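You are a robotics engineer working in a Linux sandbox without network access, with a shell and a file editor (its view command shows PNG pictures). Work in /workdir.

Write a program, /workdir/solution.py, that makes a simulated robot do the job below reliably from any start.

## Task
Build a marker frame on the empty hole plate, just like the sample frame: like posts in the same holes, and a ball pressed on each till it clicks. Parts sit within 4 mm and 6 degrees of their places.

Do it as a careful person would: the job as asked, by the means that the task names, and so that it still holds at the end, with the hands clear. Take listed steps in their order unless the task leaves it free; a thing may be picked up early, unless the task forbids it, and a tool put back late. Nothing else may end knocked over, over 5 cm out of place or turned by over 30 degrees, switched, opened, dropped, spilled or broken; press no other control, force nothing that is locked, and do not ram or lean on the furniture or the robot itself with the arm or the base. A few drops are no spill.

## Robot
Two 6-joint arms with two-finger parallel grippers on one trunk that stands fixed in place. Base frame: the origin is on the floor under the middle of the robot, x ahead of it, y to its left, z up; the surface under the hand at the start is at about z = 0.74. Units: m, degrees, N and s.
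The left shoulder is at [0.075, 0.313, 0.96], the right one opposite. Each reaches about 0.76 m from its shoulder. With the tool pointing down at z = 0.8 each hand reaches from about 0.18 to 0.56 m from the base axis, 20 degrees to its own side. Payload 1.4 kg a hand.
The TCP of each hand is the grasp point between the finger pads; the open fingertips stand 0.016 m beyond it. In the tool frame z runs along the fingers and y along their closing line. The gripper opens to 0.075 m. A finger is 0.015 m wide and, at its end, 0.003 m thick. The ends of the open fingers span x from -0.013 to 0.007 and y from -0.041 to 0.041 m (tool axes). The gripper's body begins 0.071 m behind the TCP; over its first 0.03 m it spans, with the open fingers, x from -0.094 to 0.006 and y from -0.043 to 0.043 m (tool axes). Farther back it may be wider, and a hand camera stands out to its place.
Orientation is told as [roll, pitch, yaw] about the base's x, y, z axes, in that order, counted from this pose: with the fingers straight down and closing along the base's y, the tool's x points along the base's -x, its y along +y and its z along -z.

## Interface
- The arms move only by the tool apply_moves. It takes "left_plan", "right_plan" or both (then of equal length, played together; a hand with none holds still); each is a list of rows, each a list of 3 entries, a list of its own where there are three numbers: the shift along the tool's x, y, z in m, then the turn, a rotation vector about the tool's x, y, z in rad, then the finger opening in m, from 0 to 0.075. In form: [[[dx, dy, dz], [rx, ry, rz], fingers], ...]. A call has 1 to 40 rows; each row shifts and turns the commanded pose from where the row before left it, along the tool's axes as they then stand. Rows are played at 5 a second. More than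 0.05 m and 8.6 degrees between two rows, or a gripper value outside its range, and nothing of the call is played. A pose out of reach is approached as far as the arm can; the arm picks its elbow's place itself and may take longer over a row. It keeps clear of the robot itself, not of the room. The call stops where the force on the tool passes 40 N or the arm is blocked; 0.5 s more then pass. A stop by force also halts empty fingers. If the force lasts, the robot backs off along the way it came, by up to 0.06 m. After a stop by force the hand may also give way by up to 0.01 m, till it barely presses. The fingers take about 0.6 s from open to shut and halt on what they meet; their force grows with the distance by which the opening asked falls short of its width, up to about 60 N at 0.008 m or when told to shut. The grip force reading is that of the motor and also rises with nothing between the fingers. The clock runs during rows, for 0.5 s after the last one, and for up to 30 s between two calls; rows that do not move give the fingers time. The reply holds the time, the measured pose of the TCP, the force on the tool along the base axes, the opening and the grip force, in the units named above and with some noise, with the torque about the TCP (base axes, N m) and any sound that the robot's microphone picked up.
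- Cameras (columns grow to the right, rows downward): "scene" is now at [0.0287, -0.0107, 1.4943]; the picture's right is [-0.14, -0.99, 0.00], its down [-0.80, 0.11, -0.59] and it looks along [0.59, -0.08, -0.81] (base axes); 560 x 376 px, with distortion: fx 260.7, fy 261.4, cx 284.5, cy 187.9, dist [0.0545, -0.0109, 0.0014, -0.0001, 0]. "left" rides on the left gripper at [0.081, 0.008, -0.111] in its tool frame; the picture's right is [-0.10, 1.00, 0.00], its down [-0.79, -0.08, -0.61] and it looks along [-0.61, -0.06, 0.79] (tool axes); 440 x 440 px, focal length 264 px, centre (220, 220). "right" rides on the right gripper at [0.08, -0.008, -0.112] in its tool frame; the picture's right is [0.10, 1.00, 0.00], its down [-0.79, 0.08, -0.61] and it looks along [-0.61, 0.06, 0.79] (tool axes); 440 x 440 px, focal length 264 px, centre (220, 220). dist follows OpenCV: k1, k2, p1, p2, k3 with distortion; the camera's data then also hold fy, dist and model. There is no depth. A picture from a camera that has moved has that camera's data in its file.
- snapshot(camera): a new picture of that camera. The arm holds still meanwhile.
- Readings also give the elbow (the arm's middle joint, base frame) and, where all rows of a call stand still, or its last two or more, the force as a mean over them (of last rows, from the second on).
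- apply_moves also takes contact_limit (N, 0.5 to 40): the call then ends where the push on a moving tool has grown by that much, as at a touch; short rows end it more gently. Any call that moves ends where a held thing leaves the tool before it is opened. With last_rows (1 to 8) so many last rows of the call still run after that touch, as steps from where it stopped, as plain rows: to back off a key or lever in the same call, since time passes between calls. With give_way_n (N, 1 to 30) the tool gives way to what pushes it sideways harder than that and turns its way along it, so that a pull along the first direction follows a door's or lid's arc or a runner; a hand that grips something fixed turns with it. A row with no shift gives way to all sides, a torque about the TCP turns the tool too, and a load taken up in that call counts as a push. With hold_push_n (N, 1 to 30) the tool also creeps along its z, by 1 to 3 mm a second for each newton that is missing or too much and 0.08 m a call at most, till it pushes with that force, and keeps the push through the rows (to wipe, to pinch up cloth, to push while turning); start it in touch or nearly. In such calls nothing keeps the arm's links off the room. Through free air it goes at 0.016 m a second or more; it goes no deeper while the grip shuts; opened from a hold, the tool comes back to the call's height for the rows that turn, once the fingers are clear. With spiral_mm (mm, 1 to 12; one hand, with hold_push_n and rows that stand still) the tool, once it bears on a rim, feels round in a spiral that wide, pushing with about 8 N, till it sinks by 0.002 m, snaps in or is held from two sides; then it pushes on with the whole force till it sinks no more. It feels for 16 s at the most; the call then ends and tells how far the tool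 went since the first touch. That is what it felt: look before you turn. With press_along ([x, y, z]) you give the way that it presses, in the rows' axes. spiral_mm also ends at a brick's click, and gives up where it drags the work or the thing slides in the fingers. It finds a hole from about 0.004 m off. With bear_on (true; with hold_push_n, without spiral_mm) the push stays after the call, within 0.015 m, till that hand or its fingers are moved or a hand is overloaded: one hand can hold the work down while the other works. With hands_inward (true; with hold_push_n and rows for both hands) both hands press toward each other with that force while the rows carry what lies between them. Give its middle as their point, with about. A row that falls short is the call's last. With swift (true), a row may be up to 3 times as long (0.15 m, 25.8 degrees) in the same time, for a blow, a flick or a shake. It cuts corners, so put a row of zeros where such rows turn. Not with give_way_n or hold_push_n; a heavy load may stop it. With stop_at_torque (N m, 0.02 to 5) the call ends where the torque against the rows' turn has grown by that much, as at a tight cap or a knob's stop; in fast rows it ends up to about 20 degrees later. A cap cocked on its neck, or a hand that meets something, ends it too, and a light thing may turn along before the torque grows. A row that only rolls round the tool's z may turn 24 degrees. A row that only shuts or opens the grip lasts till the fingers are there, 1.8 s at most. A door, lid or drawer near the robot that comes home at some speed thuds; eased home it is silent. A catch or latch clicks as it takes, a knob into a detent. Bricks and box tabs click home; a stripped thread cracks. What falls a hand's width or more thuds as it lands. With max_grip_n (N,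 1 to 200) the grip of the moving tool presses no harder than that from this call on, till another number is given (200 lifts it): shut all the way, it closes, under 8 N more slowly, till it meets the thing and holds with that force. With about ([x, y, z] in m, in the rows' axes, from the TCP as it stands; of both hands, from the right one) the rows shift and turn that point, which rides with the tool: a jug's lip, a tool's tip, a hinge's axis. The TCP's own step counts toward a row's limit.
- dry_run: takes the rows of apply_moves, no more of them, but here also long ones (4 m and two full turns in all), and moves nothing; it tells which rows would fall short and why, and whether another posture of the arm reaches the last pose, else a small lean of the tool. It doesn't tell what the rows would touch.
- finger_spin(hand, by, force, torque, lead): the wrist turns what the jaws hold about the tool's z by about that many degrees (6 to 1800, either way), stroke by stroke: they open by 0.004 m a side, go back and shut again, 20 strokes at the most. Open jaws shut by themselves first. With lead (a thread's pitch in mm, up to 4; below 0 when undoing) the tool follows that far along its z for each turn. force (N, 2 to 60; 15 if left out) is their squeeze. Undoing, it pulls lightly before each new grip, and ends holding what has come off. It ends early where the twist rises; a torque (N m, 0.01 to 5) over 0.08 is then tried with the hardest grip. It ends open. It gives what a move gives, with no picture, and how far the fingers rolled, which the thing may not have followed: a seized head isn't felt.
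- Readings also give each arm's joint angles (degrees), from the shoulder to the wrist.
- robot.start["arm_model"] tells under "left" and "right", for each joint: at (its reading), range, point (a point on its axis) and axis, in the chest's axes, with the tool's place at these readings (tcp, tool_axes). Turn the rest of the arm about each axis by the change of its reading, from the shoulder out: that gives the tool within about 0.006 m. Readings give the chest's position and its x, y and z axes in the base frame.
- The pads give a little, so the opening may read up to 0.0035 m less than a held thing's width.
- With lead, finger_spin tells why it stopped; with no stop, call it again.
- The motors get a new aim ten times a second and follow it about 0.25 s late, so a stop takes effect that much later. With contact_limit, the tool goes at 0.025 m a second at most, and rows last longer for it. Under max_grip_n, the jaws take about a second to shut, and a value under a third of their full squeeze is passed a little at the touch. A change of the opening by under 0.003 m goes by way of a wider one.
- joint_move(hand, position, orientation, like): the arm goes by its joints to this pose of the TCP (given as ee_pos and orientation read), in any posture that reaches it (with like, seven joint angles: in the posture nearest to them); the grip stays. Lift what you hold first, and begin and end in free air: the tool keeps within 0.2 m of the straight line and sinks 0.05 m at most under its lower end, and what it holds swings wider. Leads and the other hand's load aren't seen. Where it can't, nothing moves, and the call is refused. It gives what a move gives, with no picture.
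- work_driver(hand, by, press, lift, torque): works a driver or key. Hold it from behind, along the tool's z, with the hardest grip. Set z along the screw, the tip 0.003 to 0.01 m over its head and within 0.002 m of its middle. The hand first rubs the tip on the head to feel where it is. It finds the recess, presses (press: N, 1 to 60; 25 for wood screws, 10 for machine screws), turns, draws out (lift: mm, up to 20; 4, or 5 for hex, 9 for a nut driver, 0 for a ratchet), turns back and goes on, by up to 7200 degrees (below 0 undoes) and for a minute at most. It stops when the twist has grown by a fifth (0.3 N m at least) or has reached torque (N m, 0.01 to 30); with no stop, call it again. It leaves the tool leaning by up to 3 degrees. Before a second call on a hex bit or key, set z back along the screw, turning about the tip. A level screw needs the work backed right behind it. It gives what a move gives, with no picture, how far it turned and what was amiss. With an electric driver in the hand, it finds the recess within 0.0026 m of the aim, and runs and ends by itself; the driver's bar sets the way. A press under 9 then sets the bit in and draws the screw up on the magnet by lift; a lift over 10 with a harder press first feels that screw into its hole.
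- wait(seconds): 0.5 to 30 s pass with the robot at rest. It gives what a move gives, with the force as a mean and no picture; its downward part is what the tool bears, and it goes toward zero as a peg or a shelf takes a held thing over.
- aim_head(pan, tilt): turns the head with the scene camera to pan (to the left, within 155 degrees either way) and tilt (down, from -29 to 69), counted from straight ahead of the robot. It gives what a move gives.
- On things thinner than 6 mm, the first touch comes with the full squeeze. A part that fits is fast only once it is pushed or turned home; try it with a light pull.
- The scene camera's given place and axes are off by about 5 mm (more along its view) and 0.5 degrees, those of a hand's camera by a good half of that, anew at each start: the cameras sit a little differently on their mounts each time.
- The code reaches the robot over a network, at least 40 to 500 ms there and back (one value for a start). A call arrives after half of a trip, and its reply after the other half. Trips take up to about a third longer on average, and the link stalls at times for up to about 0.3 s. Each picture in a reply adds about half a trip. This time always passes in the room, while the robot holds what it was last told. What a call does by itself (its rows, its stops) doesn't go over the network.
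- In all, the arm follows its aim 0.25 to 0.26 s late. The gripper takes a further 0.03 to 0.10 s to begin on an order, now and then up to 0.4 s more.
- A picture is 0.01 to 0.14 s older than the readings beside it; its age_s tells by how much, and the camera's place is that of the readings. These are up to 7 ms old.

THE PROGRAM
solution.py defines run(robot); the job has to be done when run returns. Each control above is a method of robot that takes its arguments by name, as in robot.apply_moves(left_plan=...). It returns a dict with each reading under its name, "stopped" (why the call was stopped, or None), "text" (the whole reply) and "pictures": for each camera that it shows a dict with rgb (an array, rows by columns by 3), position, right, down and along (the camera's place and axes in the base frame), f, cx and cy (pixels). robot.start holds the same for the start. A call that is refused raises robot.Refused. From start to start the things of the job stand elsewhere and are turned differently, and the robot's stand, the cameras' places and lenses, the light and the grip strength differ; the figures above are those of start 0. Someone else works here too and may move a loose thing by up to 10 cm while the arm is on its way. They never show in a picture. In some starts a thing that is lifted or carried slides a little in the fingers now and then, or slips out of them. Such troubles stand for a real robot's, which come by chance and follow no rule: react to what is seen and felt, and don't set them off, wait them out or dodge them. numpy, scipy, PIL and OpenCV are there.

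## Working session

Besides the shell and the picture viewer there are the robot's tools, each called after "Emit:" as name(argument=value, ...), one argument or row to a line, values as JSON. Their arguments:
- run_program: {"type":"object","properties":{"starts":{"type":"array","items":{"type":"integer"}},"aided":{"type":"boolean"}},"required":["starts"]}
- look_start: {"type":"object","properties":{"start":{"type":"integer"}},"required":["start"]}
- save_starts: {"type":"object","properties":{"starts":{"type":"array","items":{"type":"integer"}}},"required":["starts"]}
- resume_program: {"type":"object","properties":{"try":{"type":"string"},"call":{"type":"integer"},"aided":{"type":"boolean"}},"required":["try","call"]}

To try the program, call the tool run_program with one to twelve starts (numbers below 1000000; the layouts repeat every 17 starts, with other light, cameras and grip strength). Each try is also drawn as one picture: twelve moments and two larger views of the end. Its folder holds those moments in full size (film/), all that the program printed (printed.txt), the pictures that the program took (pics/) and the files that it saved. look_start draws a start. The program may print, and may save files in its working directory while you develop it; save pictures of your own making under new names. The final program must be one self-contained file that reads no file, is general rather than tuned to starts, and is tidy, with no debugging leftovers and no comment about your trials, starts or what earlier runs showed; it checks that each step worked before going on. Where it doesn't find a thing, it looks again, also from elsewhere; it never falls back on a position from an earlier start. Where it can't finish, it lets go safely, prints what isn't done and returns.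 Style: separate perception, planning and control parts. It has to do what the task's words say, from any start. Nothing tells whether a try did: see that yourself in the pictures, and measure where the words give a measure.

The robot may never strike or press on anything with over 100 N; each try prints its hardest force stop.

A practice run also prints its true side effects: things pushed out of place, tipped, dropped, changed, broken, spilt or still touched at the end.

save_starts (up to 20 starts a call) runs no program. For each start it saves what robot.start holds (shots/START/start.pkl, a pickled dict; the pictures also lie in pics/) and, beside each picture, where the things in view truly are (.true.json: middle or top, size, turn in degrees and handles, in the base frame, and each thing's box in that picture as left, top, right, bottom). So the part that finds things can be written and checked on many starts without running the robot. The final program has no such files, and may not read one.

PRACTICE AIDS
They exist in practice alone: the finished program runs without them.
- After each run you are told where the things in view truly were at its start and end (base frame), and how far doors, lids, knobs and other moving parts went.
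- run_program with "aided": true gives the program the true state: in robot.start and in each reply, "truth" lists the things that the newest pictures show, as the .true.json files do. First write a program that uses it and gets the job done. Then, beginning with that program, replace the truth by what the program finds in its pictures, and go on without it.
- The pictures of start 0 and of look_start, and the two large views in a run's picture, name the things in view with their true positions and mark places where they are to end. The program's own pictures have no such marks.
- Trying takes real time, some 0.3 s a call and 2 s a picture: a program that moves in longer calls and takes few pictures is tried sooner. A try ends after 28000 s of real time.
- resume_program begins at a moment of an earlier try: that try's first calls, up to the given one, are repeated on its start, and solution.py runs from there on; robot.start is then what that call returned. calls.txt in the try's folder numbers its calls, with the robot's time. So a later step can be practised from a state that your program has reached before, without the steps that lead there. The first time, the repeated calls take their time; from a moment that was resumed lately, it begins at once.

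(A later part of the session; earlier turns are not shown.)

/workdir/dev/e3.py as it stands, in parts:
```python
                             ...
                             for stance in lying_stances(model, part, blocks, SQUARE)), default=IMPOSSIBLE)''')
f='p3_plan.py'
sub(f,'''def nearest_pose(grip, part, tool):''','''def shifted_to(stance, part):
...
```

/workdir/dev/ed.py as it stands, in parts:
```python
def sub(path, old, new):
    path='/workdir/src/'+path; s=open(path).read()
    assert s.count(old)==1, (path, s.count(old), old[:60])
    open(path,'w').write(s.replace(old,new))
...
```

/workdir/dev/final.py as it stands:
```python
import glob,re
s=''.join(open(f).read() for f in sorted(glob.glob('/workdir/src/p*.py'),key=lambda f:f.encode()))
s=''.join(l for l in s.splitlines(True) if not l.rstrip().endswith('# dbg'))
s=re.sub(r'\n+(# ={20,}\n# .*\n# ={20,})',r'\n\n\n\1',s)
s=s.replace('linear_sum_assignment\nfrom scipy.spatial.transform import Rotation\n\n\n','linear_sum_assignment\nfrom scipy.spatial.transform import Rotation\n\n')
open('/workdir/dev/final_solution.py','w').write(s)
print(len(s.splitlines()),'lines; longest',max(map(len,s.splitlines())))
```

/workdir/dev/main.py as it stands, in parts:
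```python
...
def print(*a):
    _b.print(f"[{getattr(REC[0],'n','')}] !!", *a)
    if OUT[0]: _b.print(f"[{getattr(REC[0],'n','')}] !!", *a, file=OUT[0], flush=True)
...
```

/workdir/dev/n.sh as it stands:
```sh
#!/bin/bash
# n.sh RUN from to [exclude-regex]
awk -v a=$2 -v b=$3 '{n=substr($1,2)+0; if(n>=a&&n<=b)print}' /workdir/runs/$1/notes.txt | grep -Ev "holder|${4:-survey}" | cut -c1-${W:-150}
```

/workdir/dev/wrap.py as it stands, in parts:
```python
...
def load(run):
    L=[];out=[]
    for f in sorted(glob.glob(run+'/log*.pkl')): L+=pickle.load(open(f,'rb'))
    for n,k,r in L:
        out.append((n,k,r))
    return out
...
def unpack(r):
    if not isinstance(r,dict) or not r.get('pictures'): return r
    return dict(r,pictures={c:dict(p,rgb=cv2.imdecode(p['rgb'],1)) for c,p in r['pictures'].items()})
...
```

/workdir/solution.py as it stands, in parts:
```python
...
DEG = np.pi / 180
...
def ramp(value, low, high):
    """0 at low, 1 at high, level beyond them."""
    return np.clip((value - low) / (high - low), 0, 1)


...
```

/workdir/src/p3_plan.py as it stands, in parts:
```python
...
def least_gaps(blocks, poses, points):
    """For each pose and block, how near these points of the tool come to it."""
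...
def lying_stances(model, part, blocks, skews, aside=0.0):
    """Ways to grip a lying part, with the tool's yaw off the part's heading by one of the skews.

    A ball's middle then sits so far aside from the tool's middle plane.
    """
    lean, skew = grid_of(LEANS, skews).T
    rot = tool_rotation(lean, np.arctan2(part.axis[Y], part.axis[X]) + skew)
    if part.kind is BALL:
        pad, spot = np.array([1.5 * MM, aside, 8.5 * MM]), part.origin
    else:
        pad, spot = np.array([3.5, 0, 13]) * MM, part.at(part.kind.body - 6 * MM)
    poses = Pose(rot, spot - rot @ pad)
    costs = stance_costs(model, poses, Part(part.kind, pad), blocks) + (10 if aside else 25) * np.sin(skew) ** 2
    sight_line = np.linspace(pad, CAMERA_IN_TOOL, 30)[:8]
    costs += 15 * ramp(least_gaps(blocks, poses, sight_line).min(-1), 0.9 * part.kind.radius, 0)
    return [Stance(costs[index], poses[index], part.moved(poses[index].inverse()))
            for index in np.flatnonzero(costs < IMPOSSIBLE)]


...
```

View /workdir/dev/v/m.png

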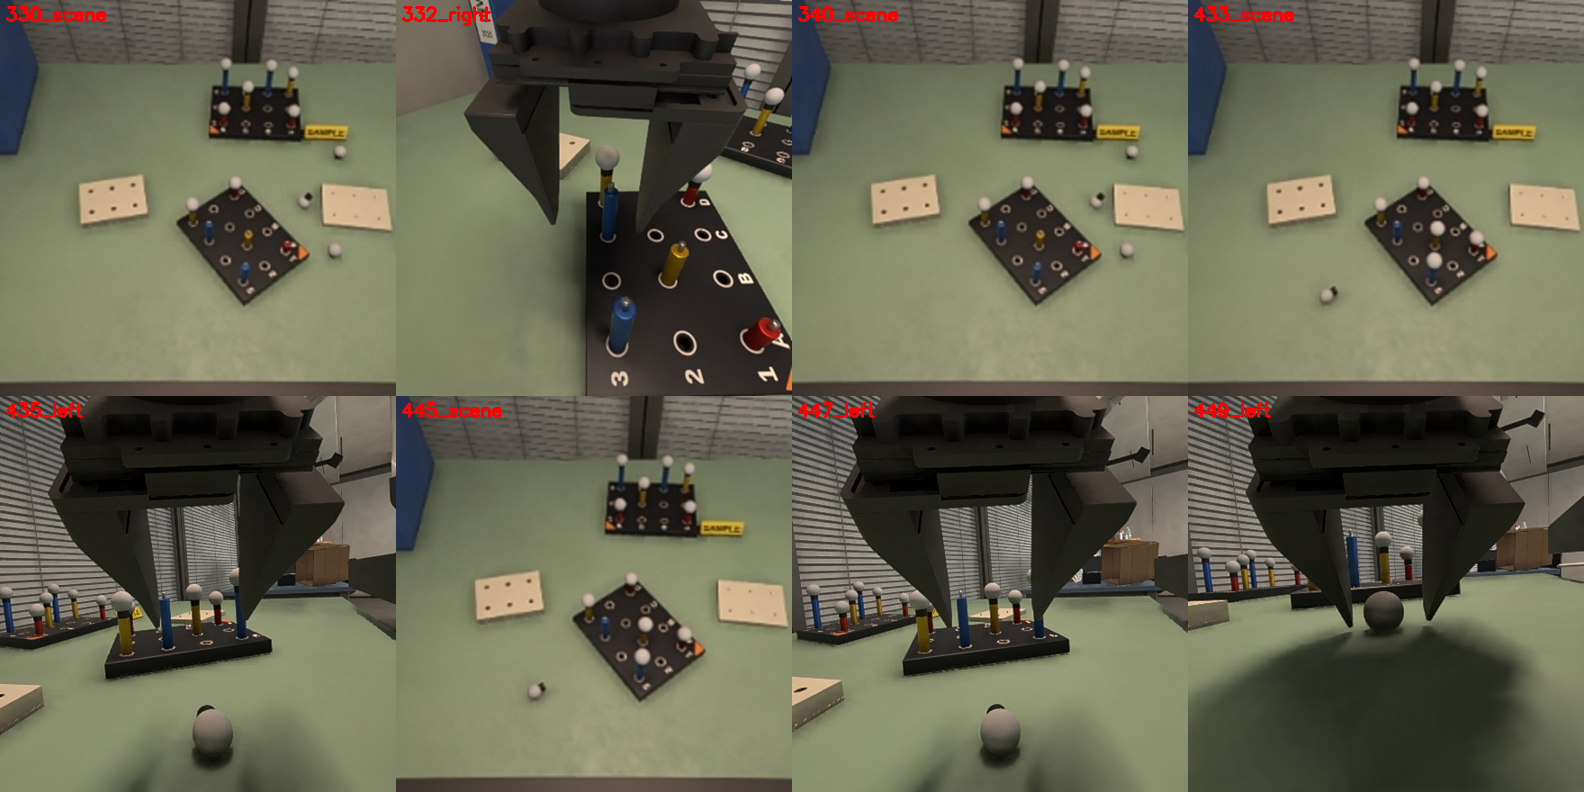

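```bash
cd /workdir; cat > /tmp/fix.py <<'EOF'
import sys; sys.path.insert(0,'/workdir/dev')
from ed import *
sub('p3_plan.py','''    costs += 15 * ramp(least_gaps(blocks, poses, sight_line).min(-1), 0.9 * part.kind.radius, 0)
''','''    costs += 15 * ramp(least_gaps(blocks, poses, sight_line).min(-1), 0.9 * part.kind.radius, 0)
    costs += 9 * ramp(lean, 39 * DEG, 51 * DEG) ** 2    # the camera comes near the table
''')
EOF
python3 /tmp/fix.py && bash dev/build.sh && cp dev/stub_main.py solution.py && python3 dev/final.py && python3 dev/undef.py | grep -v "unused local"
```

```text
2693 lines; longest 118
```

Emit:
run_program(
  starts=[1010,1027,1044,1015,1016,1017,1018,1019,1007,1024,1004,1023],
  aided=true,
)

```text
start 1010: the program ran to its end; ended at 1026 s after 478 calls; force stops 0; side effects: none; picture: runs/042_start1010/film.png
truly, at the start (base frame, m): hole plate middle [0.431, 0.03, 0.75], turned -178.0 degrees; short post middle [0.405, 0.277, 0.765], turned 18.0 degrees; short post middle [0.448, 0.299, 0.765], turned -92.0 degrees; medium post middle [0.524, 0.222, 0.779], turned -115.0 degrees; medium post middle [0.587, 0.24, 0.779], turned -115.0 degrees; long post middle [0.552, 0.163, 0.788], turned -115.0 degrees; long post middle [0.569, 0.202, 0.788], turned -115.0 degrees; marker ball middle [0.487, -0.056, 0.752], turned 81.0 degrees; marker ball middle [0.525, -0.106, 0.756], turned 104.0 degrees; marker ball middle [0.586, -0.145, 0.756], turned 75.0 degrees; marker ball middle [0.618, -0.288, 0.756], turned 50.0 degrees; marker ball middle [0.636, -0.232, 0.756], turned -62.0 degrees; marker ball middle [0.346, -0.119, 0.756], turned -1.0 degrees; ball holder middle [0.419, -0.14, 0.748], turned -81.0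 degrees
truly, at the end (base frame, m): hole plate middle [0.431, 0.03, 0.75], turned -178.0 degrees; short post middle [0.5, 0.079, 0.77], turned -7.0 degrees; short post middle [0.35, 0.073, 0.77], turned -147.0 degrees; medium post middle [0.354, -0.027, 0.779], turned -104.0 degrees; medium post middle [0.452, 0.027, 0.779], turned -138.0 degrees; long post middle [0.503, -0.021, 0.788], turned -162.0 degrees; long post middle [0.403, -0.025, 0.788], turned 121.0 degrees; marker ball middle [0.354, -0.027, 0.82], turned -9.0 degrees; marker ball middle [0.403, -0.025, 0.838], turned 115.0 degrees; marker ball middle [0.452, 0.027, 0.82], turned 81.0 degrees; marker ball middle [0.504, -0.021, 0.838], turned 80.0 degrees; marker ball middle [0.5, 0.079, 0.802], turned -26.0 degrees; marker ball middle [0.35, 0.073, 0.802], turned 35.0 degrees; ball holder middle [0.419, -0.14, 0.748], turned -81.0 degrees; post holder middle [0.546, 0.212, 0.75], turned -114.0 degrees
[404] !! the ball is not where it was
[414] !! the ball is not where it was
[478] !! The frame is complete.

start 1027: the program ran to its end; ended at 1071 s after 457 calls; force stops 0; side effects: none; picture: runs/042_start1027/film.png
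truly, at the start (base frame, m): hole plate middle [0.431, 0.03, 0.75], turned -178.0 degrees; short post middle [0.405, 0.277, 0.765], turned 18.0 degrees; short post middle [0.448, 0.299, 0.765], turned -92.0 degrees; medium post middle [0.524, 0.222, 0.779], turned -115.0 degrees; medium post middle [0.587, 0.24, 0.779], turned -115.0 degrees; long post middle [0.552, 0.163, 0.788], turned -115.0 degrees; long post middle [0.569, 0.202, 0.788], turned -115.0 degrees; marker ball middle [0.487, -0.056, 0.752], turned 81.0 degrees; marker ball middle [0.525, -0.106, 0.756], turned 104.0 degrees; marker ball middle [0.586, -0.145, 0.756], turned 75.0 degrees; marker ball middle [0.636, -0.232, 0.756], turned -62.0 degrees; marker ball middle [0.346, -0.119, 0.756], turned -1.0 degrees; ball holder middle [0.419, -0.14, 0.748], turned -81.0 degrees
truly, at the end (base frame, m): hole plate middle [0.431, 0.03, 0.75], turned -178.0 degrees; short post middle [0.5, 0.079, 0.77], turned -6.0 degrees; short post middle [0.35, 0.073, 0.77], turned -135.0 degrees; medium post middle [0.354, -0.026, 0.779], turned -140.0 degrees; medium post middle [0.452, 0.027, 0.779], turned -138.0 degrees; long post middle [0.503, -0.021, 0.788], turned -173.0 degrees; long post middle [0.403, -0.025, 0.788], turned -179.0 degrees; marker ball middle [0.5, 0.079, 0.802], turned 26.0 degrees; marker ball middle [0.35, 0.073, 0.802], turned 132.0 degrees; marker ball middle [0.403, -0.025, 0.838], turned 99.0 degrees; marker ball middle [0.452, 0.027, 0.82], turned 73.0 degrees; marker ball middle [0.504, -0.021, 0.838], turned -39.0 degrees; marker ball middle [0.354, -0.026, 0.82], turned 31.0 degrees; ball holder middle [0.419, -0.14, 0.748], turned -81.0 degrees; post holder middle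 [0.547, 0.212, 0.75], turned -115.0 degrees
[276] !! the ball has moved
[457] !! The frame is complete.

start 1044: the program ran to its end; ended at 1543 s after 648 calls; force stops 0; side effects: none; picture: runs/042_start1044/film.png
truly, at the start (base frame, m): hole plate middle [0.431, 0.03, 0.75], turned -178.0 degrees; short post middle [0.405, 0.277, 0.765], turned 18.0 degrees; short post middle [0.447, 0.299, 0.765], turned -92.0 degrees; medium post middle [0.524, 0.222, 0.779], turned -115.0 degrees; medium post middle [0.587, 0.24, 0.779], turned -115.0 degrees; long post middle [0.552, 0.163, 0.788], turned -115.0 degrees; long post middle [0.569, 0.202, 0.788], turned -115.0 degrees; marker ball middle [0.487, -0.056, 0.752], turned 81.0 degrees; marker ball middle [0.525, -0.106, 0.756], turned 104.0 degrees; marker ball middle [0.586, -0.145, 0.756], turned 75.0 degrees; marker ball middle [0.618, -0.288, 0.756], turned 50.0 degrees; marker ball middle [0.636, -0.232, 0.756], turned -62.0 degrees; marker ball middle [0.346, -0.119, 0.756], turned -1.0 degrees; ball holder middle [0.419, -0.14, 0.748], turned -81.0 degrees
truly, at the end (base frame, m): hole plate middle [0.431, 0.03, 0.75], turned -178.0 degrees; short post middle [0.5, 0.079, 0.77], turned -7.0 degrees; short post middle [0.35, 0.074, 0.77], turned -135.0 degrees; medium post middle [0.354, -0.027, 0.779], turned -146.0 degrees; medium post middle [0.452, 0.027, 0.779], turned -139.0 degrees; long post middle [0.504, -0.021, 0.788], turned -165.0 degrees; long post middle [0.403, -0.025, 0.788], turned -175.0 degrees; marker ball middle [0.354, -0.027, 0.82], turned -165.0 degrees; marker ball middle [0.35, 0.074, 0.802], turned 129.0 degrees; marker ball middle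 [0.504, -0.021, 0.838], turned 87.0 degrees; marker ball middle [0.452, 0.027, 0.82], turned 74.0 degrees; marker ball middle [0.5, 0.079, 0.802], turned -26.0 degrees; marker ball middle [0.404, -0.025, 0.838], turned -3.0 degrees; ball holder middle [0.419, -0.14, 0.748], turned -81.0 degrees; post holder middle [0.546, 0.212, 0.75], turned -115.0 degrees
[66] !! something is in the way of the right hand
[91] !! something is in the way of the right hand
[292] !! the ball has moved
[464] !! the ball is not where it was
[474] !! the ball is not where it was
[484] !! the ball is not where it was
[494] !! the ball is not where it was
[504] !! the ball is not where it was
[648] !! The frame is complete.

start 1015: the program ran to its end; ended at 770 s after 395 calls; force stops 0; side effects: none; picture: runs/042_start1015/film.png
truly, at the start (base frame, m): hole plate middle [0.54, 0.004, 0.75], turned -89.0 degrees; short post middle [0.678, 0.21, 0.765], turned 113.0 degrees; short post middle [0.646, -0.076, 0.765], turned -165.0 degrees; medium post middle [0.39, 0.235, 0.779], turned -120.0 degrees; medium post middle [0.455, 0.247, 0.779], turned -120.0 degrees; long post middle [0.413, 0.174, 0.788], turned -120.0 degrees; long post middle [0.434, 0.21, 0.788], turned -120.0 degrees; marker ball middle [0.453, -0.37, 0.756], turned -66.0 degrees; marker ball middle [0.406, -0.133, 0.756], turned -73.0 degrees; marker ball middle [0.647, -0.268, 0.756], turned -126.0 degrees; marker ball middle [0.485, -0.168, 0.756], turned -70.0 degrees; marker ball middle [0.507, -0.355, 0.756], turned -165.0 degrees; marker ball middle [0.424, -0.227, 0.756], turned -118.0 degrees; post holder middle [0.412, 0.223, 0.75], turned -120.0 degrees; ball holder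 middle [0.509, -0.241, 0.748], turned -87.0 degrees
truly, at the end (base frame, m): hole plate middle [0.54, 0.004, 0.75], turned -89.0 degrees; short post middle [0.495, -0.075, 0.77], turned 78.0 degrees; short post middle [0.494, 0.075, 0.77], turned 177.0 degrees; medium post middle [0.544, 0.025, 0.779], turned -138.0 degrees; medium post middle [0.595, -0.074, 0.779], turned -97.0 degrees; long post middle [0.595, -0.024, 0.788], turned -155.0 degrees; long post middle [0.594, 0.076, 0.788], turned -130.0 degrees; marker ball middle [0.595, -0.074, 0.82], turned -13.0 degrees; marker ball middle [0.594, 0.076, 0.838], turned -43.0 degrees; marker ball middle [0.595, -0.024, 0.838], turned -102.0 degrees; marker ball middle [0.495, -0.075, 0.802], turned 44.0 degrees; marker ball middle [0.544, 0.025, 0.82], turned -124.0 degrees; marker ball middle [0.494, 0.075, 0.802], turned -89.0 degrees; post holder middle [0.412, 0.223, 0.75], turned -120.0 degrees; ball holder middle [0.509, -0.241, 0.748], turned -87.0 degrees
[395] !! The frame is complete.

start 1016: the program ran to its end; ended at 797 s after 432 calls; force stops 0; side effects: none; picture: runs/042_start1016/film.png
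truly, at the start (base frame, m): hole plate middle [0.353, 0.034, 0.75], turned 65.0 degrees; short post middle [0.539, 0.029, 0.765], turned -29.0 degrees; short post middle [0.534, 0.266, 0.765], turned 140.0 degrees; medium post middle [0.411, 0.291, 0.779], turned -107.0 degrees; medium post middle [0.471, 0.317, 0.779], turned -107.0 degrees; long post middle [0.447, 0.236, 0.788], turned -107.0 degrees; long post middle [0.459, 0.276, 0.788], turned -107.0 degrees; marker ball middle [0.586, -0.276, 0.756], turned -117.0 degrees; marker ball middle [0.619, 0.125, 0.756], turned 119.0 degrees; marker ball middle [0.426, -0.156, 0.756], turned -12.0 degrees; marker ball middle [0.551, 0.115, 0.756], turned 166.0 degrees; marker ball middle [0.418, -0.22, 0.756], turned 65.0 degrees; marker ball middle [0.646, -0.054, 0.756], turned 1.0 degrees; post holder middle [0.435, 0.284, 0.75], turned -107.0 degrees; ball holder middle [0.525, -0.19, 0.748], turned -90.0 degrees
truly, at the end (base frame, m): hole plate middle [0.353, 0.034, 0.75], turned 65.0 degrees; short post middle [0.428, 0.086, 0.77], turned -29.0 degrees; short post middle [0.365, -0.05, 0.77], turned 87.0 degrees; medium post middle [0.338, 0.128, 0.779], turned -131.0 degrees; medium post middle [0.341, 0.016, 0.779], turned 176.0 degrees; long post middle [0.274, -0.008, 0.788], turned -168.0 degrees; long post middle [0.317, 0.083, 0.788], turned 170.0 degrees; marker ball middle [0.338, 0.128, 0.82], turned -56.0 degrees; marker ball middle [0.317, 0.083, 0.838], turned -141.0 degrees; marker ball middle [0.341, 0.016, 0.82], turned 18.0 degrees; marker ball middle [0.428, 0.086, 0.802], turned 155.0 degrees; marker ball middle [0.274, -0.008, 0.838], turned 106.0 degrees; marker ball middle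 [0.365, -0.05, 0.802], turned 15.0 degrees; post holder middle [0.435, 0.284, 0.75], turned -107.0 degrees; ball holder middle [0.525, -0.19, 0.748], turned -90.0 degrees
[325] !! the ball has moved
[432] !! The frame is complete.

start 1017: the program ran to its end; ended at 997 s after 432 calls; force stops 0; side effects: none; picture: runs/042_start1017/film.png
truly, at the start (base frame, m): hole plate middle [0.553, -0.088, 0.75], turned -89.0 degrees; short post middle [0.748, 0.136, 0.765], turned 39.0 degrees; short post middle [0.376, 0.035, 0.765], turned 125.0 degrees; medium post middle [0.513, 0.169, 0.779], turned -74.0 degrees; medium post middle [0.55, 0.223, 0.779], turned -74.0 degrees; long post middle [0.573, 0.142, 0.788], turned -74.0 degrees; long post middle [0.561, 0.183, 0.788], turned -74.0 degrees; marker ball middle [0.403, -0.073, 0.756], turned -21.0 degrees; marker ball middle [0.422, -0.374, 0.756], turned -91.0 degrees; marker ball middle [0.644, -0.28, 0.756], turned 44.0 degrees; marker ball middle [0.418, -0.2, 0.756], turned 81.0 degrees; marker ball middle [0.528, -0.238, 0.756], turned -170.0 degrees; ball holder middle [0.572, -0.31, 0.748], turned -104.0 degrees; post holder middle [0.537, 0.176, 0.75], turned -74.0 degrees
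truly, at the end (base frame, m): hole plate middle [0.553, -0.088, 0.75], turned -89.0 degrees; short post middle [0.505, -0.019, 0.77], turned 11.0 degrees; short post middle [0.509, -0.169, 0.77], turned 89.0 degrees; medium post middle [0.609, -0.166, 0.779], turned -111.0 degrees; medium post middle [0.557, -0.067, 0.779], turned -86.0 degrees; long post middle [0.608, -0.116, 0.788], turned -103.0 degrees; long post middle [0.606, -0.016, 0.788], turned -86.0 degrees; marker ball middle [0.557, -0.067, 0.82], turned -27.0 degrees; marker ball middle [0.606, -0.016, 0.838], turned -49.0 degrees; marker ball middle [0.609, -0.166, 0.82], turned -91.0 degrees; marker ball middle [0.608, -0.116, 0.838], turned 96.0 degrees; marker ball middle [0.505, -0.019, 0.802], turned 99.0 degrees; marker ball middle [0.51, -0.169, 0.802], turned -128.0 degrees; ball holder middle [0.572, -0.31, 0.748], turned -104.0 degrees; post holder middle [0.535, 0.175, 0.75], turned -75.0 degrees
[432] !! The frame is complete.

start 1018: the program ran to its end; ended at 978 s after 461 calls; force stops 0; side effects: none; picture: runs/042_start1018/film.png
truly, at the start (base frame, m): hole plate middle [0.494, 0.068, 0.75], turned 31.0 degrees; short post middle [0.521, 0.367, 0.765], turned -33.0 degrees; short post middle [0.349, 0.298, 0.765], turned -138.0 degrees; medium post middle [0.464, 0.277, 0.779], turned -90.0 degrees; medium post middle [0.514, 0.319, 0.779], turned -90.0 degrees; long post middle [0.514, 0.235, 0.788], turned -90.0 degrees; long post middle [0.514, 0.277, 0.788], turned -90.0 degrees; marker ball middle [0.642, -0.109, 0.756], turned 10.0 degrees; marker ball middle [0.592, -0.248, 0.756], turned 68.0 degrees; marker ball middle [0.644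, -0.166, 0.756], turned -92.0 degrees; marker ball middle [0.402, -0.145, 0.756], turned 133.0 degrees; marker ball middle [0.614, -0.086, 0.754], turned -94.0 degrees; marker ball middle [0.461, -0.096, 0.756], turned 130.0 degrees; post holder middle [0.489, 0.277, 0.75], turned -90.0 degrees
truly, at the end (base frame, m): hole plate middle [0.494, 0.068, 0.75], turned 31.0 degrees; short post middle [0.456, -0.008, 0.77], turned -117.0 degrees; short post middle [0.586, 0.069, 0.77], turned -131.0 degrees; medium post middle [0.534, 0.155, 0.779], turned -100.0 degrees; medium post middle [0.474, 0.06, 0.779], turned -120.0 degrees; long post middle [0.405, 0.078, 0.788], turned -73.0 degrees; long post middle [0.491, 0.129, 0.788], turned -71.0 degrees; marker ball middle [0.474, 0.06, 0.82], turned 51.0 degrees; marker ball middle [0.405, 0.078, 0.838], turned 111.0 degrees; marker ball middle [0.586, 0.069, 0.802], turned -85.0 degrees; marker ball middle [0.534, 0.154, 0.82], turned -178.0 degrees; marker ball middle [0.492, 0.129, 0.838], turned 5.0 degrees; marker ball middle [0.456, -0.008, 0.802], turned 166.0 degrees; post holder middle [0.489, 0.277, 0.75], turned -90.0 degrees; ball holder middle [0.525, -0.14, 0.748], turned -90.0 degrees
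[461] !! The frame is complete.

start 1019: the program ran to its end; ended at 903 s after 556 calls; force stops 0; side effects: none; picture: runs/042_start1019/film.png
truly, at the start (base frame, m): hole plate middle [0.534, 0.016, 0.75], turned -90.0 degrees; short post middle [0.662, 0.21, 0.765], turned 54.0 degrees; short post middle [0.421, 0.077, 0.765], turned 17.0 degrees; medium post middle [0.488, 0.234, 0.779], turned -91.0 degrees; medium post middle [0.538, 0.275, 0.779], turned -91.0 degrees; long post middle [0.537, 0.191, 0.788], turned -91.0 degrees; long post middle [0.538, 0.233, 0.788], turned -91.0 degrees; marker ball middle [0.432, -0.217, 0.756], turned 124.0 degrees; marker ball middle [0.617, -0.163, 0.756], turned -156.0 degrees; marker ball middle [0.631, -0.291, 0.756], turned -158.0 degrees; marker ball middle [0.467, -0.358, 0.756], turned -176.0 degrees; marker ball middle [0.615, -0.344, 0.756], turned 165.0 degrees; marker ball middle [0.452, -0.285, 0.756], turned 22.0 degrees; post holder middle [0.513, 0.234, 0.75], turned -91.0 degrees; ball holder middle [0.525, -0.24, 0.748], turned -90.0 degrees
truly, at the end (base frame, m): hole plate middle [0.534, 0.016, 0.75], turned -90.0 degrees; short post middle [0.489, -0.064, 0.77], turned 18.0 degrees; short post middle [0.488, 0.086, 0.77], turned 24.0 degrees; medium post middle [0.538, 0.037, 0.779], turned -114.0 degrees; medium post middle [0.589, -0.063, 0.779], turned -91.0 degrees; long post middle [0.588, 0.087, 0.788], turned -97.0 degrees; long post middle [0.588, -0.013, 0.788], turned -77.0 degrees; marker ball middle [0.588, 0.087, 0.838], turned 159.0 degrees; marker ball middle [0.538, 0.037, 0.82], turned -132.0 degrees; marker ball middle [0.589, -0.013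, 0.838], turned -112.0 degrees; marker ball middle [0.489, -0.064, 0.802], turned -135.0 degrees; marker ball middle [0.589, -0.063, 0.82], turned -152.0 degrees; marker ball middle [0.488, 0.087, 0.802], turned 62.0 degrees; post holder middle [0.512, 0.234, 0.75], turned -91.0 degrees; ball holder middle [0.525, -0.24, 0.748], turned -90.0 degrees
[556] !! The frame is complete.

start 1007: the program ran to its end; ended at 903 s after 516 calls; force stops 0; side effects: none; picture: runs/042_start1007/film.png
truly, at the start (base frame, m): hole plate middle [0.658, 0.059, 0.75], turned 95.0 degrees; short post middle [0.577, 0.273, 0.765], turned 83.0 degrees; short post middle [0.539, 0.286, 0.765], turned 159.0 degrees; medium post middle [0.425, 0.262, 0.779], turned -77.0 degrees; medium post middle [0.464, 0.314, 0.779], turned -77.0 degrees; long post middle [0.483, 0.232, 0.788], turned -77.0 degrees; long post middle [0.474, 0.273, 0.788], turned -77.0 degrees; marker ball middle [0.459, -0.132, 0.768], turned 74.0 degrees; marker ball middle [0.583, -0.235, 0.756], turned -31.0 degrees; marker ball middle [0.465, -0.004, 0.756], turned 177.0 degrees; marker ball middle [0.686, -0.18, 0.756], turned 92.0 degrees; marker ball middle [0.482, -0.224, 0.756], turned -28.0 degrees; marker ball middle [0.512, -0.267, 0.756], turned 97.0 degrees; post holder middle [0.449, 0.267, 0.75], turned -77.0 degrees
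truly, at the end (base frame, m): hole plate middle [0.621, 0.067, 0.75], turned 86.0 degrees; short post middle [0.662, -0.007, 0.77], turned 59.0 degrees; short post middle [0.672, 0.143, 0.77], turned 142.0 degrees; medium post middle [0.615, 0.047, 0.779], turned -107.0 degrees; medium post middle [0.572, 0.15, 0.779], turned -30.0 degrees; long post middle [0.569, 0.1, 0.788], turned -89.0 degrees; long post middle [0.562, 0.0, 0.788], turned -78.0 degrees; marker ball middle [0.569, 0.1, 0.838], turned 69.0 degrees; marker ball middle [0.615, 0.047, 0.82], turned -14.0 degrees; marker ball middle [0.572, 0.149, 0.82], turned -158.0 degrees; marker ball middle [0.662, -0.007, 0.802], turned 105.0 degrees; marker ball middle [0.672, 0.143, 0.802], turned 8.0 degrees; marker ball middle [0.562, 0.0, 0.838], turned 158.0 degrees; post holder middle [0.449, 0.267, 0.75], turned -77.0 degrees; ball holder middle [0.503, -0.121, 0.748], turned -85.0 degrees
[516] !! The frame is complete.

start 1024: the program ran to its end; ended at 1619 s after 849 calls; force stops 0; side effects: none; picture: runs/042_start1024/film.png
truly, at the start (base frame, m): hole plate middle [0.658, 0.059, 0.75], turned 95.0 degrees; short post middle [0.578, 0.273, 0.765], turned 83.0 degrees; short post middle [0.539, 0.285, 0.765], turned 159.0 degrees; medium post middle [0.425, 0.261, 0.779], turned -77.0 degrees; medium post middle [0.464, 0.314, 0.779], turned -77.0 degrees; long post middle [0.483, 0.232, 0.788], turned -77.0 degrees; long post middle [0.474, 0.273, 0.788], turned -77.0 degrees; marker ball middle [0.459, -0.132, 0.768], turned 74.0 degrees; marker ball middle [0.583, -0.235, 0.756], turned -31.0 degrees; marker ball middle [0.465, -0.004, 0.756], turned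 177.0 degrees; marker ball middle [0.482, -0.224, 0.756], turned -28.0 degrees; marker ball middle [0.512, -0.267, 0.756], turned 97.0 degrees; ball holder middle [0.503, -0.122, 0.748], turned -85.0 degrees; post holder middle [0.449, 0.267, 0.75], turned -77.0 degrees
truly, at the end (base frame, m): hole plate middle [0.622, 0.067, 0.75], turned 87.0 degrees; short post middle [0.664, -0.007, 0.77], turned 88.0 degrees; short post middle [0.673, 0.143, 0.77], turned 150.0 degrees; medium post middle [0.617, 0.046, 0.779], turned -96.0 degrees; medium post middle [0.573, 0.149, 0.779], turned -25.0 degrees; long post middle [0.57, 0.099, 0.788], turned -91.0 degrees; long post middle [0.565, -0.001, 0.788], turned -71.0 degrees; marker ball middle [0.672, 0.143, 0.802], turned 105.0 degrees; marker ball middle [0.573, 0.149, 0.82], turned 8.0 degrees; marker ball middle [0.57, 0.099, 0.838], turned 167.0 degrees; marker ball middle [0.565, -0.001, 0.838], turned 105.0 degrees; marker ball middle [0.664, -0.007, 0.802], turned 2.0 degrees; marker ball middle [0.617, 0.046, 0.82], turned 91.0 degrees; post holder middle [0.449, 0.267, 0.75], turned -77.0 degrees; ball holder middle [0.504, -0.122, 0.748], turned -85.0 degrees
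[389] !! the short post at A1 does not show
[450] !! the short post has moved
[589] !! the short post at A1 does not show
[849] !! The frame is complete.

start 1004: the program ran to its end; ended at 945 s after 478 calls; force stops 0; side effects: none; picture: runs/042_start1004/film.png
truly, at the start (base frame, m): hole plate middle [0.435, -0.064, 0.75], turned 37.0 degrees; short post middle [0.339, 0.226, 0.765], turned -83.0 degrees; short post middle [0.695, 0.077, 0.765], turned 48.0 degrees; medium post middle [0.499, 0.182, 0.779], turned -79.0 degrees; medium post middle [0.54, 0.232, 0.779], turned -79.0 degrees; long post middle [0.555, 0.15, 0.788], turned -79.0 degrees; long post middle [0.548, 0.191, 0.788], turned -79.0 degrees; marker ball middle [0.409, -0.234, 0.756], turned 143.0 degrees; marker ball middle [0.614, 0.007, 0.756], turned 144.0 degrees; marker ball middle [0.427, -0.373, 0.756], turned 178.0 degrees; marker ball middle [0.483, -0.352, 0.768], turned 137.0 degrees; marker ball middle [0.52, -0.195, 0.755], turned 61.0 degrees; ball holder middle [0.509, -0.293, 0.748], turned -96.0 degrees; post holder middle [0.523, 0.186, 0.75], turned -79.0 degrees
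truly, at the end (base frame, m): hole plate middle [0.435, -0.064, 0.75], turned 37.0 degrees; short post middle [0.406, -0.144, 0.77], turned -101.0 degrees; short post middle [0.526, -0.053, 0.77], turned 6.0 degrees; medium post middle [0.466, 0.026, 0.779], turned -115.0 degrees; medium post middle [0.416, -0.074, 0.779], turned -121.0 degrees; long post middle [0.346, -0.064, 0.788], turned -43.0 degrees; long post middle [0.426, -0.004, 0.788], turned -74.0 degrees; marker ball middle [0.406, -0.144, 0.802], turned 155.0 degrees; marker ball middle [0.526, -0.053, 0.802], turned 138.0 degrees; marker ball middle [0.466, 0.026, 0.82], turned -35.0 degrees; marker ball middle [0.416, -0.074, 0.82], turned -134.0 degrees; marker ball middle [0.346, -0.064, 0.838], turned 172.0 degrees; marker ball middle [0.426, -0.004, 0.838], turned -159.0 degrees; ball holder middle [0.509, -0.293, 0.748], turned -96.0 degrees; post holder middle [0.522, 0.186, 0.75], turned -80.0 degrees
[351] !! the ball is not where it was
[478] !! The frame is complete.

start 1023: the program ran to its end; ended at 932 s after 436 calls; force stops 0; side effects: none; picture: runs/042_start1023/film.png
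truly, at the start (base frame, m): hole plate middle [0.406, -0.125, 0.75], turned -14.0 degrees; short post middle [0.559, -0.111, 0.765], turned -168.0 degrees; short post middle [0.573, 0.086, 0.765], turned 152.0 degrees; medium post middle [0.406, 0.101, 0.779], turned -98.0 degrees; medium post middle [0.461, 0.136, 0.779], turned -98.0 degrees; long post middle [0.449, 0.052, 0.788], turned -98.0 degrees; long post middle [0.455, 0.094, 0.788], turned -98.0 degrees; marker ball middle [0.636, -0.067, 0.756], turned 159.0 degrees; marker ball middle [0.608, -0.431, 0.756], turned 103.0 degrees; marker ball middle [0.454, -0.274, 0.756], turned 67.0 degrees; marker ball middle [0.433, -0.402, 0.756], turned 163.0 degrees; marker ball middle [0.603, -0.013, 0.756], turned 148.0 degrees; marker ball middle [0.666, -0.185, 0.751], turned -1.0 degrees; ball holder middle [0.579, -0.33, 0.748], turned -80.0 degrees; post holder middle [0.431, 0.098, 0.75], turned -98.0 degrees
truly, at the end (base frame, m): hole plate middle [0.406, -0.125, 0.75], turned -14.0 degrees; short post middle [0.472, -0.188, 0.77], turned -172.0 degrees; short post middle [0.326, -0.153, 0.77], turned 116.0 degrees; medium post middle [0.495, -0.091, 0.779], turned -111.0 degrees; medium post middle [0.387, -0.116, 0.779], turned -117.0 degrees; long post middle [0.35, -0.056, 0.788], turned -87.0 degrees; long post middle [0.447, -0.079, 0.788], turned -88.0 degrees; marker ball middle [0.387, -0.116, 0.82], turned 160.0 degrees; marker ball middle [0.495, -0.091, 0.82], turned 139.0 degrees; marker ball middle [0.35, -0.056, 0.838], turned 104.0 degrees; marker ball middle [0.472, -0.188, 0.802], turned -167.0 degrees; marker ball middle [0.447, -0.08, 0.838], turned 135.0 degrees; marker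 ball middle [0.326, -0.153, 0.802], turned -18.0 degrees; ball holder middle [0.579, -0.33, 0.748], turned -80.0 degrees; post holder middle [0.431, 0.098, 0.75], turned -98.0 degrees
[255] !! the ball is not where it was
[393] !! the ball is not where it was
[436] !! The frame is complete.
```

```bash
cd /workdir; for r in 1044 1010; do echo == $r; grep -E "MOVE|!!|SEARCH|SET DOWN" runs/042_start$r/notes.txt | cut -c1-125; done; W=170 dev/n.sh 042_start1044 54 67
```

```text
== 1044
[54] MOVE -1 b@[492. -60. 760.] ball at D3 15.00 1.76 False None 
[59] MOVE -1 b@[494.6 -59.9 752. ]ax[ 0.92 -0.28  0.29] ball at D3 -21.04 53.34 False None 
[66] !! something is in the way of the right hand
[74] MOVE 1 b@[492. -60. 760.] ball at A1 30.00 22.99 False None 
[79] MOVE -1 b@[496.  -60.5 751.9]ax[0.95 0.06 0.29] ball at D3 36.88 74.82 False None 
[84] MOVE -1 b@[494.2 -60.  752. ]ax[ 0.89 -0.36  0.28] ball at D3 -22.20 93.64 False None 
[91] !! something is in the way of the right hand
[99] MOVE 1 m@[527.  219.5 760. ] medium post at D3 15.00 0.03 True None 
[136] MOVE 1 s@[407.6 274.5 755. ] short post at A1 15.00 0.54 True None 
[164] MOVE 1 s@[449.9 296.7 755. ] short post at D1 10.00 0.32 True None 
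[194] MOVE 1 l@[556. 162. 760.] long post at A3 30.00 1.42 True None 
[234] MOVE 1 l@[573.5 200.  760. ] long post at C3 25.00 0.86 True None 
[261] MOVE 1 m@[590. 238. 760.] medium post at B2 25.00 0.52 True None 
[288] MOVE -1 b@[ 350. -122.  760.] ball at D1 10.00 0.48 True None 
[292] !! the ball has moved
[300] MOVE -1 b@[ 310. -208.  760.] ball at C3 5.00 0.47 True None 
[332] MOVE -1 b@[ 528.  -109.5  760. ] ball at D1 15.00 0.58 True None 
[356] MOVE -1 b@[ 590. -148.  760.] ball at A3 25.00 1.25 True None 
[382] MOVE -1 b@[ 639.5 -234.   760. ] ball at A1 33.00 2.72 True None 
[410] MOVE -1 b@[ 621.5 -290.   760. ] ball at B2 25.00 1.54 True None 
[432] MOVE -1 b@[492. -60. 760.] ball at D3 -0.00 64.39 True None 
[437] SEARCH 
[462] MOVE -1 b@[376.3 -78.5 772. ] ball at D3 36.00 6.37 True None 
[464] !! the ball is not where it was
[472] MOVE -1 b@[396.3 -68.3 772. ] ball at D3 33.00 2.70 True None 
[474] !! the ball is not where it was
[482] MOVE 1 b@[400.6  97.5 780. ] ball at D3 10.00 7.10 True None 
[484] !! the ball is not where it was
[492] MOVE 1 b@[379.8  97.2 780. ] ball at D3 33.00 4.64 True None 
[494] !! the ball is not where it was
[502] MOVE 1 b@[492.9  37.  780. ] ball at D3 -5.00 19.21 True None 
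[504] !! the ball is not where it was
[559] MOVE -1 b@[492.  -59.5 760. ] ball at D3 -0.00 6.73 True None 
[564] MOVE -1 b@[494.5 -60.2 751.9]ax[ 0.95 -0.11  0.29] ball at D3 30.18 54.17 False None 
[572]r SET DOWN b@[360. 240. 752.]ax[-0.88  0.32  0.34] 18.49 
[583] MOVE 1 b@[360. 240. 752.]ax[-0.88  0.32  0.34] ball at D3 -31.13 16.86 False None 
[591]l SET DOWN b@[320. 180. 760.] 0.77 
[600] MOVE 1 b@[320. 180. 760.] ball at D3 10.00 0.76 True None 
[648] !! The frame is complete.
== 1010
[54] MOVE -1 b@[494. -60. 760.] ball at D3 15.00 2.00 False None 
[59] MOVE -1 b@[496.4 -59.4 752. ]ax[ 0.92 -0.24  0.29] ball at D3 -21.07 53.57 False None 
[84]r SET DOWN b@[ 340. -280.  752.]ax[ 0.82 -0.44  0.36] 15.90 
[93] MOVE 1 s@[407.2 276.5 755. ] short post at A1 15.00 0.58 True None 
[124] MOVE 1 s@[449.5 298.6 755. ] short post at D1 10.00 12.37 True None 
[151] MOVE 1 m@[529. 223. 760.] medium post at D3 15.00 12.11 True None 
[179] MOVE 1 l@[557.5 162.  760. ] long post at A3 30.00 1.32 True None 
[205] MOVE 1 l@[576. 202. 760.] long post at C3 25.00 7.27 True None 
[235] MOVE 1 m@[589.5 239.5 760. ] medium post at B2 25.00 0.52 True None 
[260] MOVE -1 b@[ 642.5 -236.   760. ] ball at A1 33.00 2.61 True None 
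[289] MOVE -1 b@[ 350.5 -124.   760. ] ball at D1 10.00 0.46 True None 
[313] MOVE -1 b@[ 532. -110.  760.] ball at C3 15.00 0.57 True None 
[340] MOVE -1 b@[ 593.5 -149.5  760. ] ball at B2 25.00 1.30 True None 
[365] MOVE -1 b@[ 624.5 -292.5  760. ] ball at A3 25.00 1.52 True None 
[402] MOVE -1 b@[344.9  20.8 780. ] ball at D3 10.00 4.96 True None 
[404] !! the ball is not where it was
[412] MOVE -1 b@[393.6  21.2 780. ] ball at D3 5.00 2.39 True None 
[414] !! the ball is not where it was
[422] MOVE -1 b@[ 340. -280.  752.]ax[ 0.82 -0.44  0.36] ball at D3 35.83 15.80 False None 
[433]r SET DOWN b@[ 500. -300.  760.] 0.52 
[442] MOVE -1 b@[ 500. -300.  760.] ball at D3 10.00 0.65 True None 
[478] !! The frame is complete.
[54] MOVE -1 b@[492. -60. 760.] ball at D3 15.00 1.76 False None 
[56] settle 752.19 -4.00 -0.19 margin -57.70 
[56] study 1.00 0.82 b@[494.6 -59.9 752. ]ax[ 0.92 -0.28  0.29] 
[59] MOVE -1 b@[494.6 -59.9 752. ]ax[ 0.92 -0.28  0.29] ball at D3 -21.04 53.34 False None 
[61] settle 756.60 0.78 -4.60 margin -102.60 
[61] study 1.00 0.85 b@[494.1 -59.5 752. ]ax[ 0.89 -0.36  0.29] 
[62]r OFF [ 0.14  0.54  1.1  -2.07  0.04  0.17] 
[63]r at 0.82 b@[493.6 -59.9 752.1]ax[ 0.85 -0.44  0.29] [ 0.01  0.29 -0.23] 
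[63]r steer [11.01 -3.95 -1.3 ] 
[65]r steer [10.9  -4.08 -2.38] 
[66] !! something is in the way of the right hand
```

```bash
cd /workdir; grep -E "MOVE|!!|SEARCH|SET DOWN|PULLED" runs/042_start1024/notes.txt | cut -c1-125; W=170 dev/n.sh 042_start1024 380 390; grep -E "PULLED" runs/042_start1007/notes.txt
```

```text
[54] MOVE 1 m@[426.5 264.  760. ] medium post at B2 42.00 3.69 True [-0.04  0.    0.  ] 
[102] PLATE MOVED [19.14  4.08  0.  ] -5.29 
[102] PULLED 42.00 19.14 19.14 
[123] PLATE MOVED [15.97  4.12  0.  ] -3.35 
[123] PULLED 31.14 4.41 15.97 
[126] MOVE 1 s@[576.8 276.4 755. ] short post at A1 48.00 12.31 True None 
[201] MOVE 1 m@[465.  317.5 760. ] medium post at D3 20.00 1.40 True None 
[242] MOVE 1 l@[475.5 275.5 760. ] long post at A3 33.00 1.82 True None 
[271] MOVE 1 l@[485. 235. 760.] long post at C3 25.00 0.52 True None 
[304] MOVE 1 s@[537.5 288.  755. ] short post at D1 39.00 3.42 True None 
[336] MOVE -1 b@[ 512.5 -260.5  760. ] ball at B2 51.00 14.36 True None 
[369] MOVE -1 b@[ 582.5 -228.   760. ] ball at A1 53.00 17.22 True None 
[389] !! the short post at A1 does not show
[394]r SET DOWN b@[380.   0. 760.] 1.53 
[416] MOVE -1 s@[ 309.4 -411.   746.5]ax[0.81 0.59 0.  ] short post at A1 54.00 22.09 True None 
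[421] MOVE -1 s@[ 330.5 -401.9  746.5]ax[-0.81 -0.58 -0.  ] short post at A1 -90.01 49.04 False None 
[427]r SET DOWN s@[ 392.2 -155.6  746.6]ax[-0.94 -0.34 -0.01] 28.33 
[436] MOVE -1 s@[ 392.2 -155.6  746.6]ax[-0.94 -0.34 -0.01] short post at A1 -39.37 45.41 False None 
[441] MOVE -1 s@[ 368.5 -168.2  746.5]ax[0.94 0.34 0.  ] short post at A1 89.99 48.67 False None 
[446] MOVE -1 s@[ 392.  -158.   746.5]ax[-0.94 -0.34  0.  ] short post at A1 -90.00 60.68 False None 
[450] !! the short post has moved
[458] MOVE -1 s@[ 394.7 -111.9  746.5]ax[0.98 0.21 0.  ] short post at A1 120.00 49.90 False None 
[510] MOVE -1 s@[ 396.1 -114.5  746.5]ax[0.91 0.41 0.  ] short post at A1 123.00 48.43 False None 
[515] MOVE 1 s@[ 420.6 -108.5  746.5]ax[-0.96 -0.29 -0.  ] short post at A1 54.00 34.58 True None 
[579] MOVE -1 b@[ 686.  -174.5  760. ] ball at A1 53.00 21.02 True None 
[589] !! the short post at A1 does not show
[594]r SET DOWN b@[ 440. -300.  760.] 0.78 
[616] MOVE -1 s@[679.   17.5 760. ] short post at A1 57.00 38.26 True None 
[622] MOVE -1 s@[673.7  17.  775. ] short post at A1 57.00 33.60 True None 
[696] MOVE 1 b@[ 484.  -218.5  760. ] ball at A1 51.00 29.50 True None 
[723] MOVE 1 b@[388.    6.5 760. ] ball at D3 25.00 1.39 True None 
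[748] MOVE 1 b@[468.   0. 760.] ball at C3 25.00 1.92 True None 
[773] MOVE -1 b@[ 440. -300.  760.] ball at A3 39.00 3.23 True None 
[802] MOVE 1 b@[ 459.4 -129.9  772. ] ball at D1 39.00 3.88 True None 
[849] !! The frame is complete.
[380]r plate 6 [ 2.78 -0.17  0.26] [-0.07  0.   -0.17] 
[380] chi 19.12 
[380] refit 0.69 
[380]r held [-0.29 -0.28 -0.14] size cue z -0.44 view 80.66 
[380] post 1.00 [-0.45 -0.44 -0.01] 
[382]r plate 6 [ 1.12  0.5  -0.19] [-0.11  0.05  0.06] 
[382] chi 4.51 
[382] refit 0.76 
[382]r held [0.03 0.01 0.02] size cue z -0.44 view 81.44 
[382] post 0.97 [-0.42 -0.53 -0.01] 
[382]r steer [17.09  0.71 -0.37] 
[383]r CREEP [ 0.01  2.33 -1.33  0.56  0.01  0.07] 
[383]r steer [-4.22  3.27 -0.29] 
[385]r CREEP [ 0.09 -2.62  1.84 -0.96 -0.01 -0.02] 
[385]r steer [17.86  0.71  0.98] 
[387]r steer [17.77  1.27 -0.17] 
[389]r plate 6 [0.71 1.65 0.04] [-0.03  0.01  0.14] 
[389] chi 8.19 
[389] refit 0.76 
[389]r held [0.01 0.06 0.  ] size cue z -0.45 view 81.34 
[389] post 0.16 [ 2.42 -0.91 -0.04] 
[389] !! the short post at A1 does not show
[99] PULLED 42.00 20.25 20.25 
[121] PULLED 32.25 4.25 17.01 
```

```bash
cd /workdir/dev; python3 - <<'EOF'
import wrap,numpy as np
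L=wrap.load('/workdir/runs/042_start1024')
for n in list(range(378,390))+list(range(583,590)):
    name,kw,r=L[n][:3]
    if name=='snapshot': continue
    r=wrap.unpack(r)
    rows=kw.get('right_plan')
    print(n,name,np.round(r['right_joint angles'],1),np.round(r['right_ee_pos'],4),r['right_force'],r['stopped'],r.get('heard'),len(rows or []))
    if rows and len(rows)<7: print('     ',[ (x[0],np.round(np.array(x[1])/np.pi*180,2).tolist()) for x in rows])
    t=r['text']; print('     ',[l for l in t.split('\n') if not any(l.startswith(k) for k in ('left','right','t:','chest','head'))][:3])
EOF
W=170 ./n.sh 042_start1024 579 589
```

```text
378 apply_moves [  4.9  44.8   0.  106.  -18.6  83.9  -1.2] [ 0.5824 -0.2386  0.7698] [0.9, -0.1, -0.8] None None 7
      ['stops so far: 1']
379 apply_moves [23.9 71.   0.  37.3 23.  83.9 -0.7] [ 0.6677 -0.0123  0.835 ] [0.6, 0.7, 0.0] None None 23
      ['stops so far: 1']
381 apply_moves [23.7 72.8  0.  37.3 20.3 83.8 -1.3] [ 0.6728 -0.0129  0.8214] [-0.2, 0.7, -0.1] None None 7
      ['stops so far: 1']
383 apply_moves [23.7 75.1  0.  36.  20.9 83.8 -1.2] [ 0.6703 -0.0138  0.8026] [-0.3, 0.2, -0.6] None None 5
      [([-0.0091, 0.0008, -0.0025], [-0.04, -1.36, -0.42]), ([0.0397, -0.0013, 0.0197], [-0.09, 3.75, 0.41]), ([-0.0, 0.0, -0.0], [-0.0, 0.0, -0.0]), ([-0.0, 0.0, -0.0], [-0.0, 0.0, -0.0]), ([-0.0306, 0.0012, -0.0176], [0.07, -2.99, -0.33])]
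      ['stops so far: 1']
384 joint_move [23.7 75.1  0.  35.9 21.  83.8 -1.3] [ 0.6702 -0.0135  0.8026] [-1.4, 0.3, -0.1] None None 0
      ['stops so far: 1']
385 apply_moves [23.8 72.5  0.  37.8 19.9 83.8 -1.2] [ 0.6723 -0.0117  0.8222] [1.1, -0.3, 0.3] None None 5
      [([0.0, 0.0, 0.0], [0.0, 0.0, 0.0]), ([-0.0393, 0.0016, -0.0228], [0.08, -3.84, -0.42]), ([0.0, 0.0, -0.0], [0.0, -0.0, 0.0]), ([0.0, 0.0, -0.0], [0.0, -0.0, 0.0]), ([0.0298, -0.001, 0.015], [-0.06, 2.82, 0.31])]
      ['stops so far: 1']
386 joint_move [23.8 72.7  0.  37.4 20.2 83.8 -1.2] [ 0.6727 -0.0115  0.8222] [0.2, 0.1, 0.5] None None 0
      ['stops so far: 1']
387 apply_moves [23.8 72.6  0.  37.5 20.1 84.2 -1.2] [ 0.6733 -0.0124  0.8223] [0.3, 1.3, 0.0] None None 3
      [([0.0, 0.0, 0.0], [0.0, 0.0, 0.0]), ([0.0002, -0.0072, -0.0002], [2.48, 0.05, -0.0]), ([-0.0002, 0.0063, -0.0001], [-2.17, -0.05, -0.0])]
      ['stops so far: 1']
388 apply_moves [23.8 72.9  0.  37.1 20.6 84.2 -1.2] [ 0.6728 -0.0127  0.8217] [1.2, 0.6, -0.2] None None 3
      [([-0.0004, -0.0002, 0.0002], [0.09, -0.03, -0.01]), ([0.0105, 0.0005, -0.0022], [-0.06, 2.52, 0.26]), ([-0.0094, -0.0004, 0.0016], [0.05, -2.24, -0.23])]
      ['stops so far: 1']
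584 apply_moves [ 9.  67.6  0.  63.8  0.  83.2 -2.3] [ 0.6879 -0.1827  0.7532] [-0.5, 0.1, 0.2] None None 3
      [([-0.0001, 0.0011, -0.0003], [0.04, 0.15, -0.03]), ([0.0004, -0.0099, -0.0004], [3.41, 0.14, 0.0]), ([-0.0003, 0.0075, -0.0001], [-2.6, -0.11, 0.0])]
      ['stops so far: 1']
586 apply_moves [ 8.9 67.5  0.  63.8  0.  83.1 -2.3] [ 0.6879 -0.1829  0.7533] [0.3, -0.9, 0.2] None None 2
      [([0.0, 0.0006, -0.0001], [-0.03, 0.01, -0.02]), ([0.0, -0.0, -0.0], [-0.0, 0.0, 0.0])]
      ['stops so far: 1']
587 apply_moves [ 8.9 65.1  0.  63.8  2.8 83.1 -2.3] [ 0.6869 -0.1837  0.7721] [-0.6, -0.3, -1.1] None None 7
      ['stops so far: 1']
588 apply_moves [24.1 69.7  0.  40.4 21.3 84.6 -0.2] [ 0.6647 -0.0131  0.8322] [-3.5, -1.7, -0.8] None None 18
      ['stops so far: 1']
[579] MOVE -1 b@[ 686.  -174.5  760. ] ball at A1 53.00 21.02 True None 
[581] settle 759.33 3.96 0.67 margin 48.18 
[581] study 1.00 0.88 b@[ 691.9 -174.4  760. ] 
[583]r at 0.66 b@[ 693.  -175.6  760. ] [-0.73 -0.26  0.04] 
[583]r steer [ 1.86 -1.06  2.48] 
[584]r steer [ 2.21 -1.41  0.55] 
[585]r at 0.66 b@[ 692.1 -175.4  760. ] [ 0.21  0.08 -0.01] 
[585]r steer [ 2.57 -1.73  0.02] 
[585] settle 759.93 4.00 0.07 margin 131.13 
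[585]r gripping [-0.22 -0.14  5.23] [-0.8  -0.01 -0.6 ] 
[586]r gripped  F=[ 0. -1.  0.] w=21.9 
[589]r plate 6 [2.54 1.12 0.27] [-0.09 -0.03  0.08] 
[589] chi 11.18 
[589] refit 0.75 
[589]r held [-0.06  1.57 -0.13] size cue z -0.12 view 78.62 
[589] post 0.00 [0. 0. 0.] 
[589] !! the short post at A1 does not show
```

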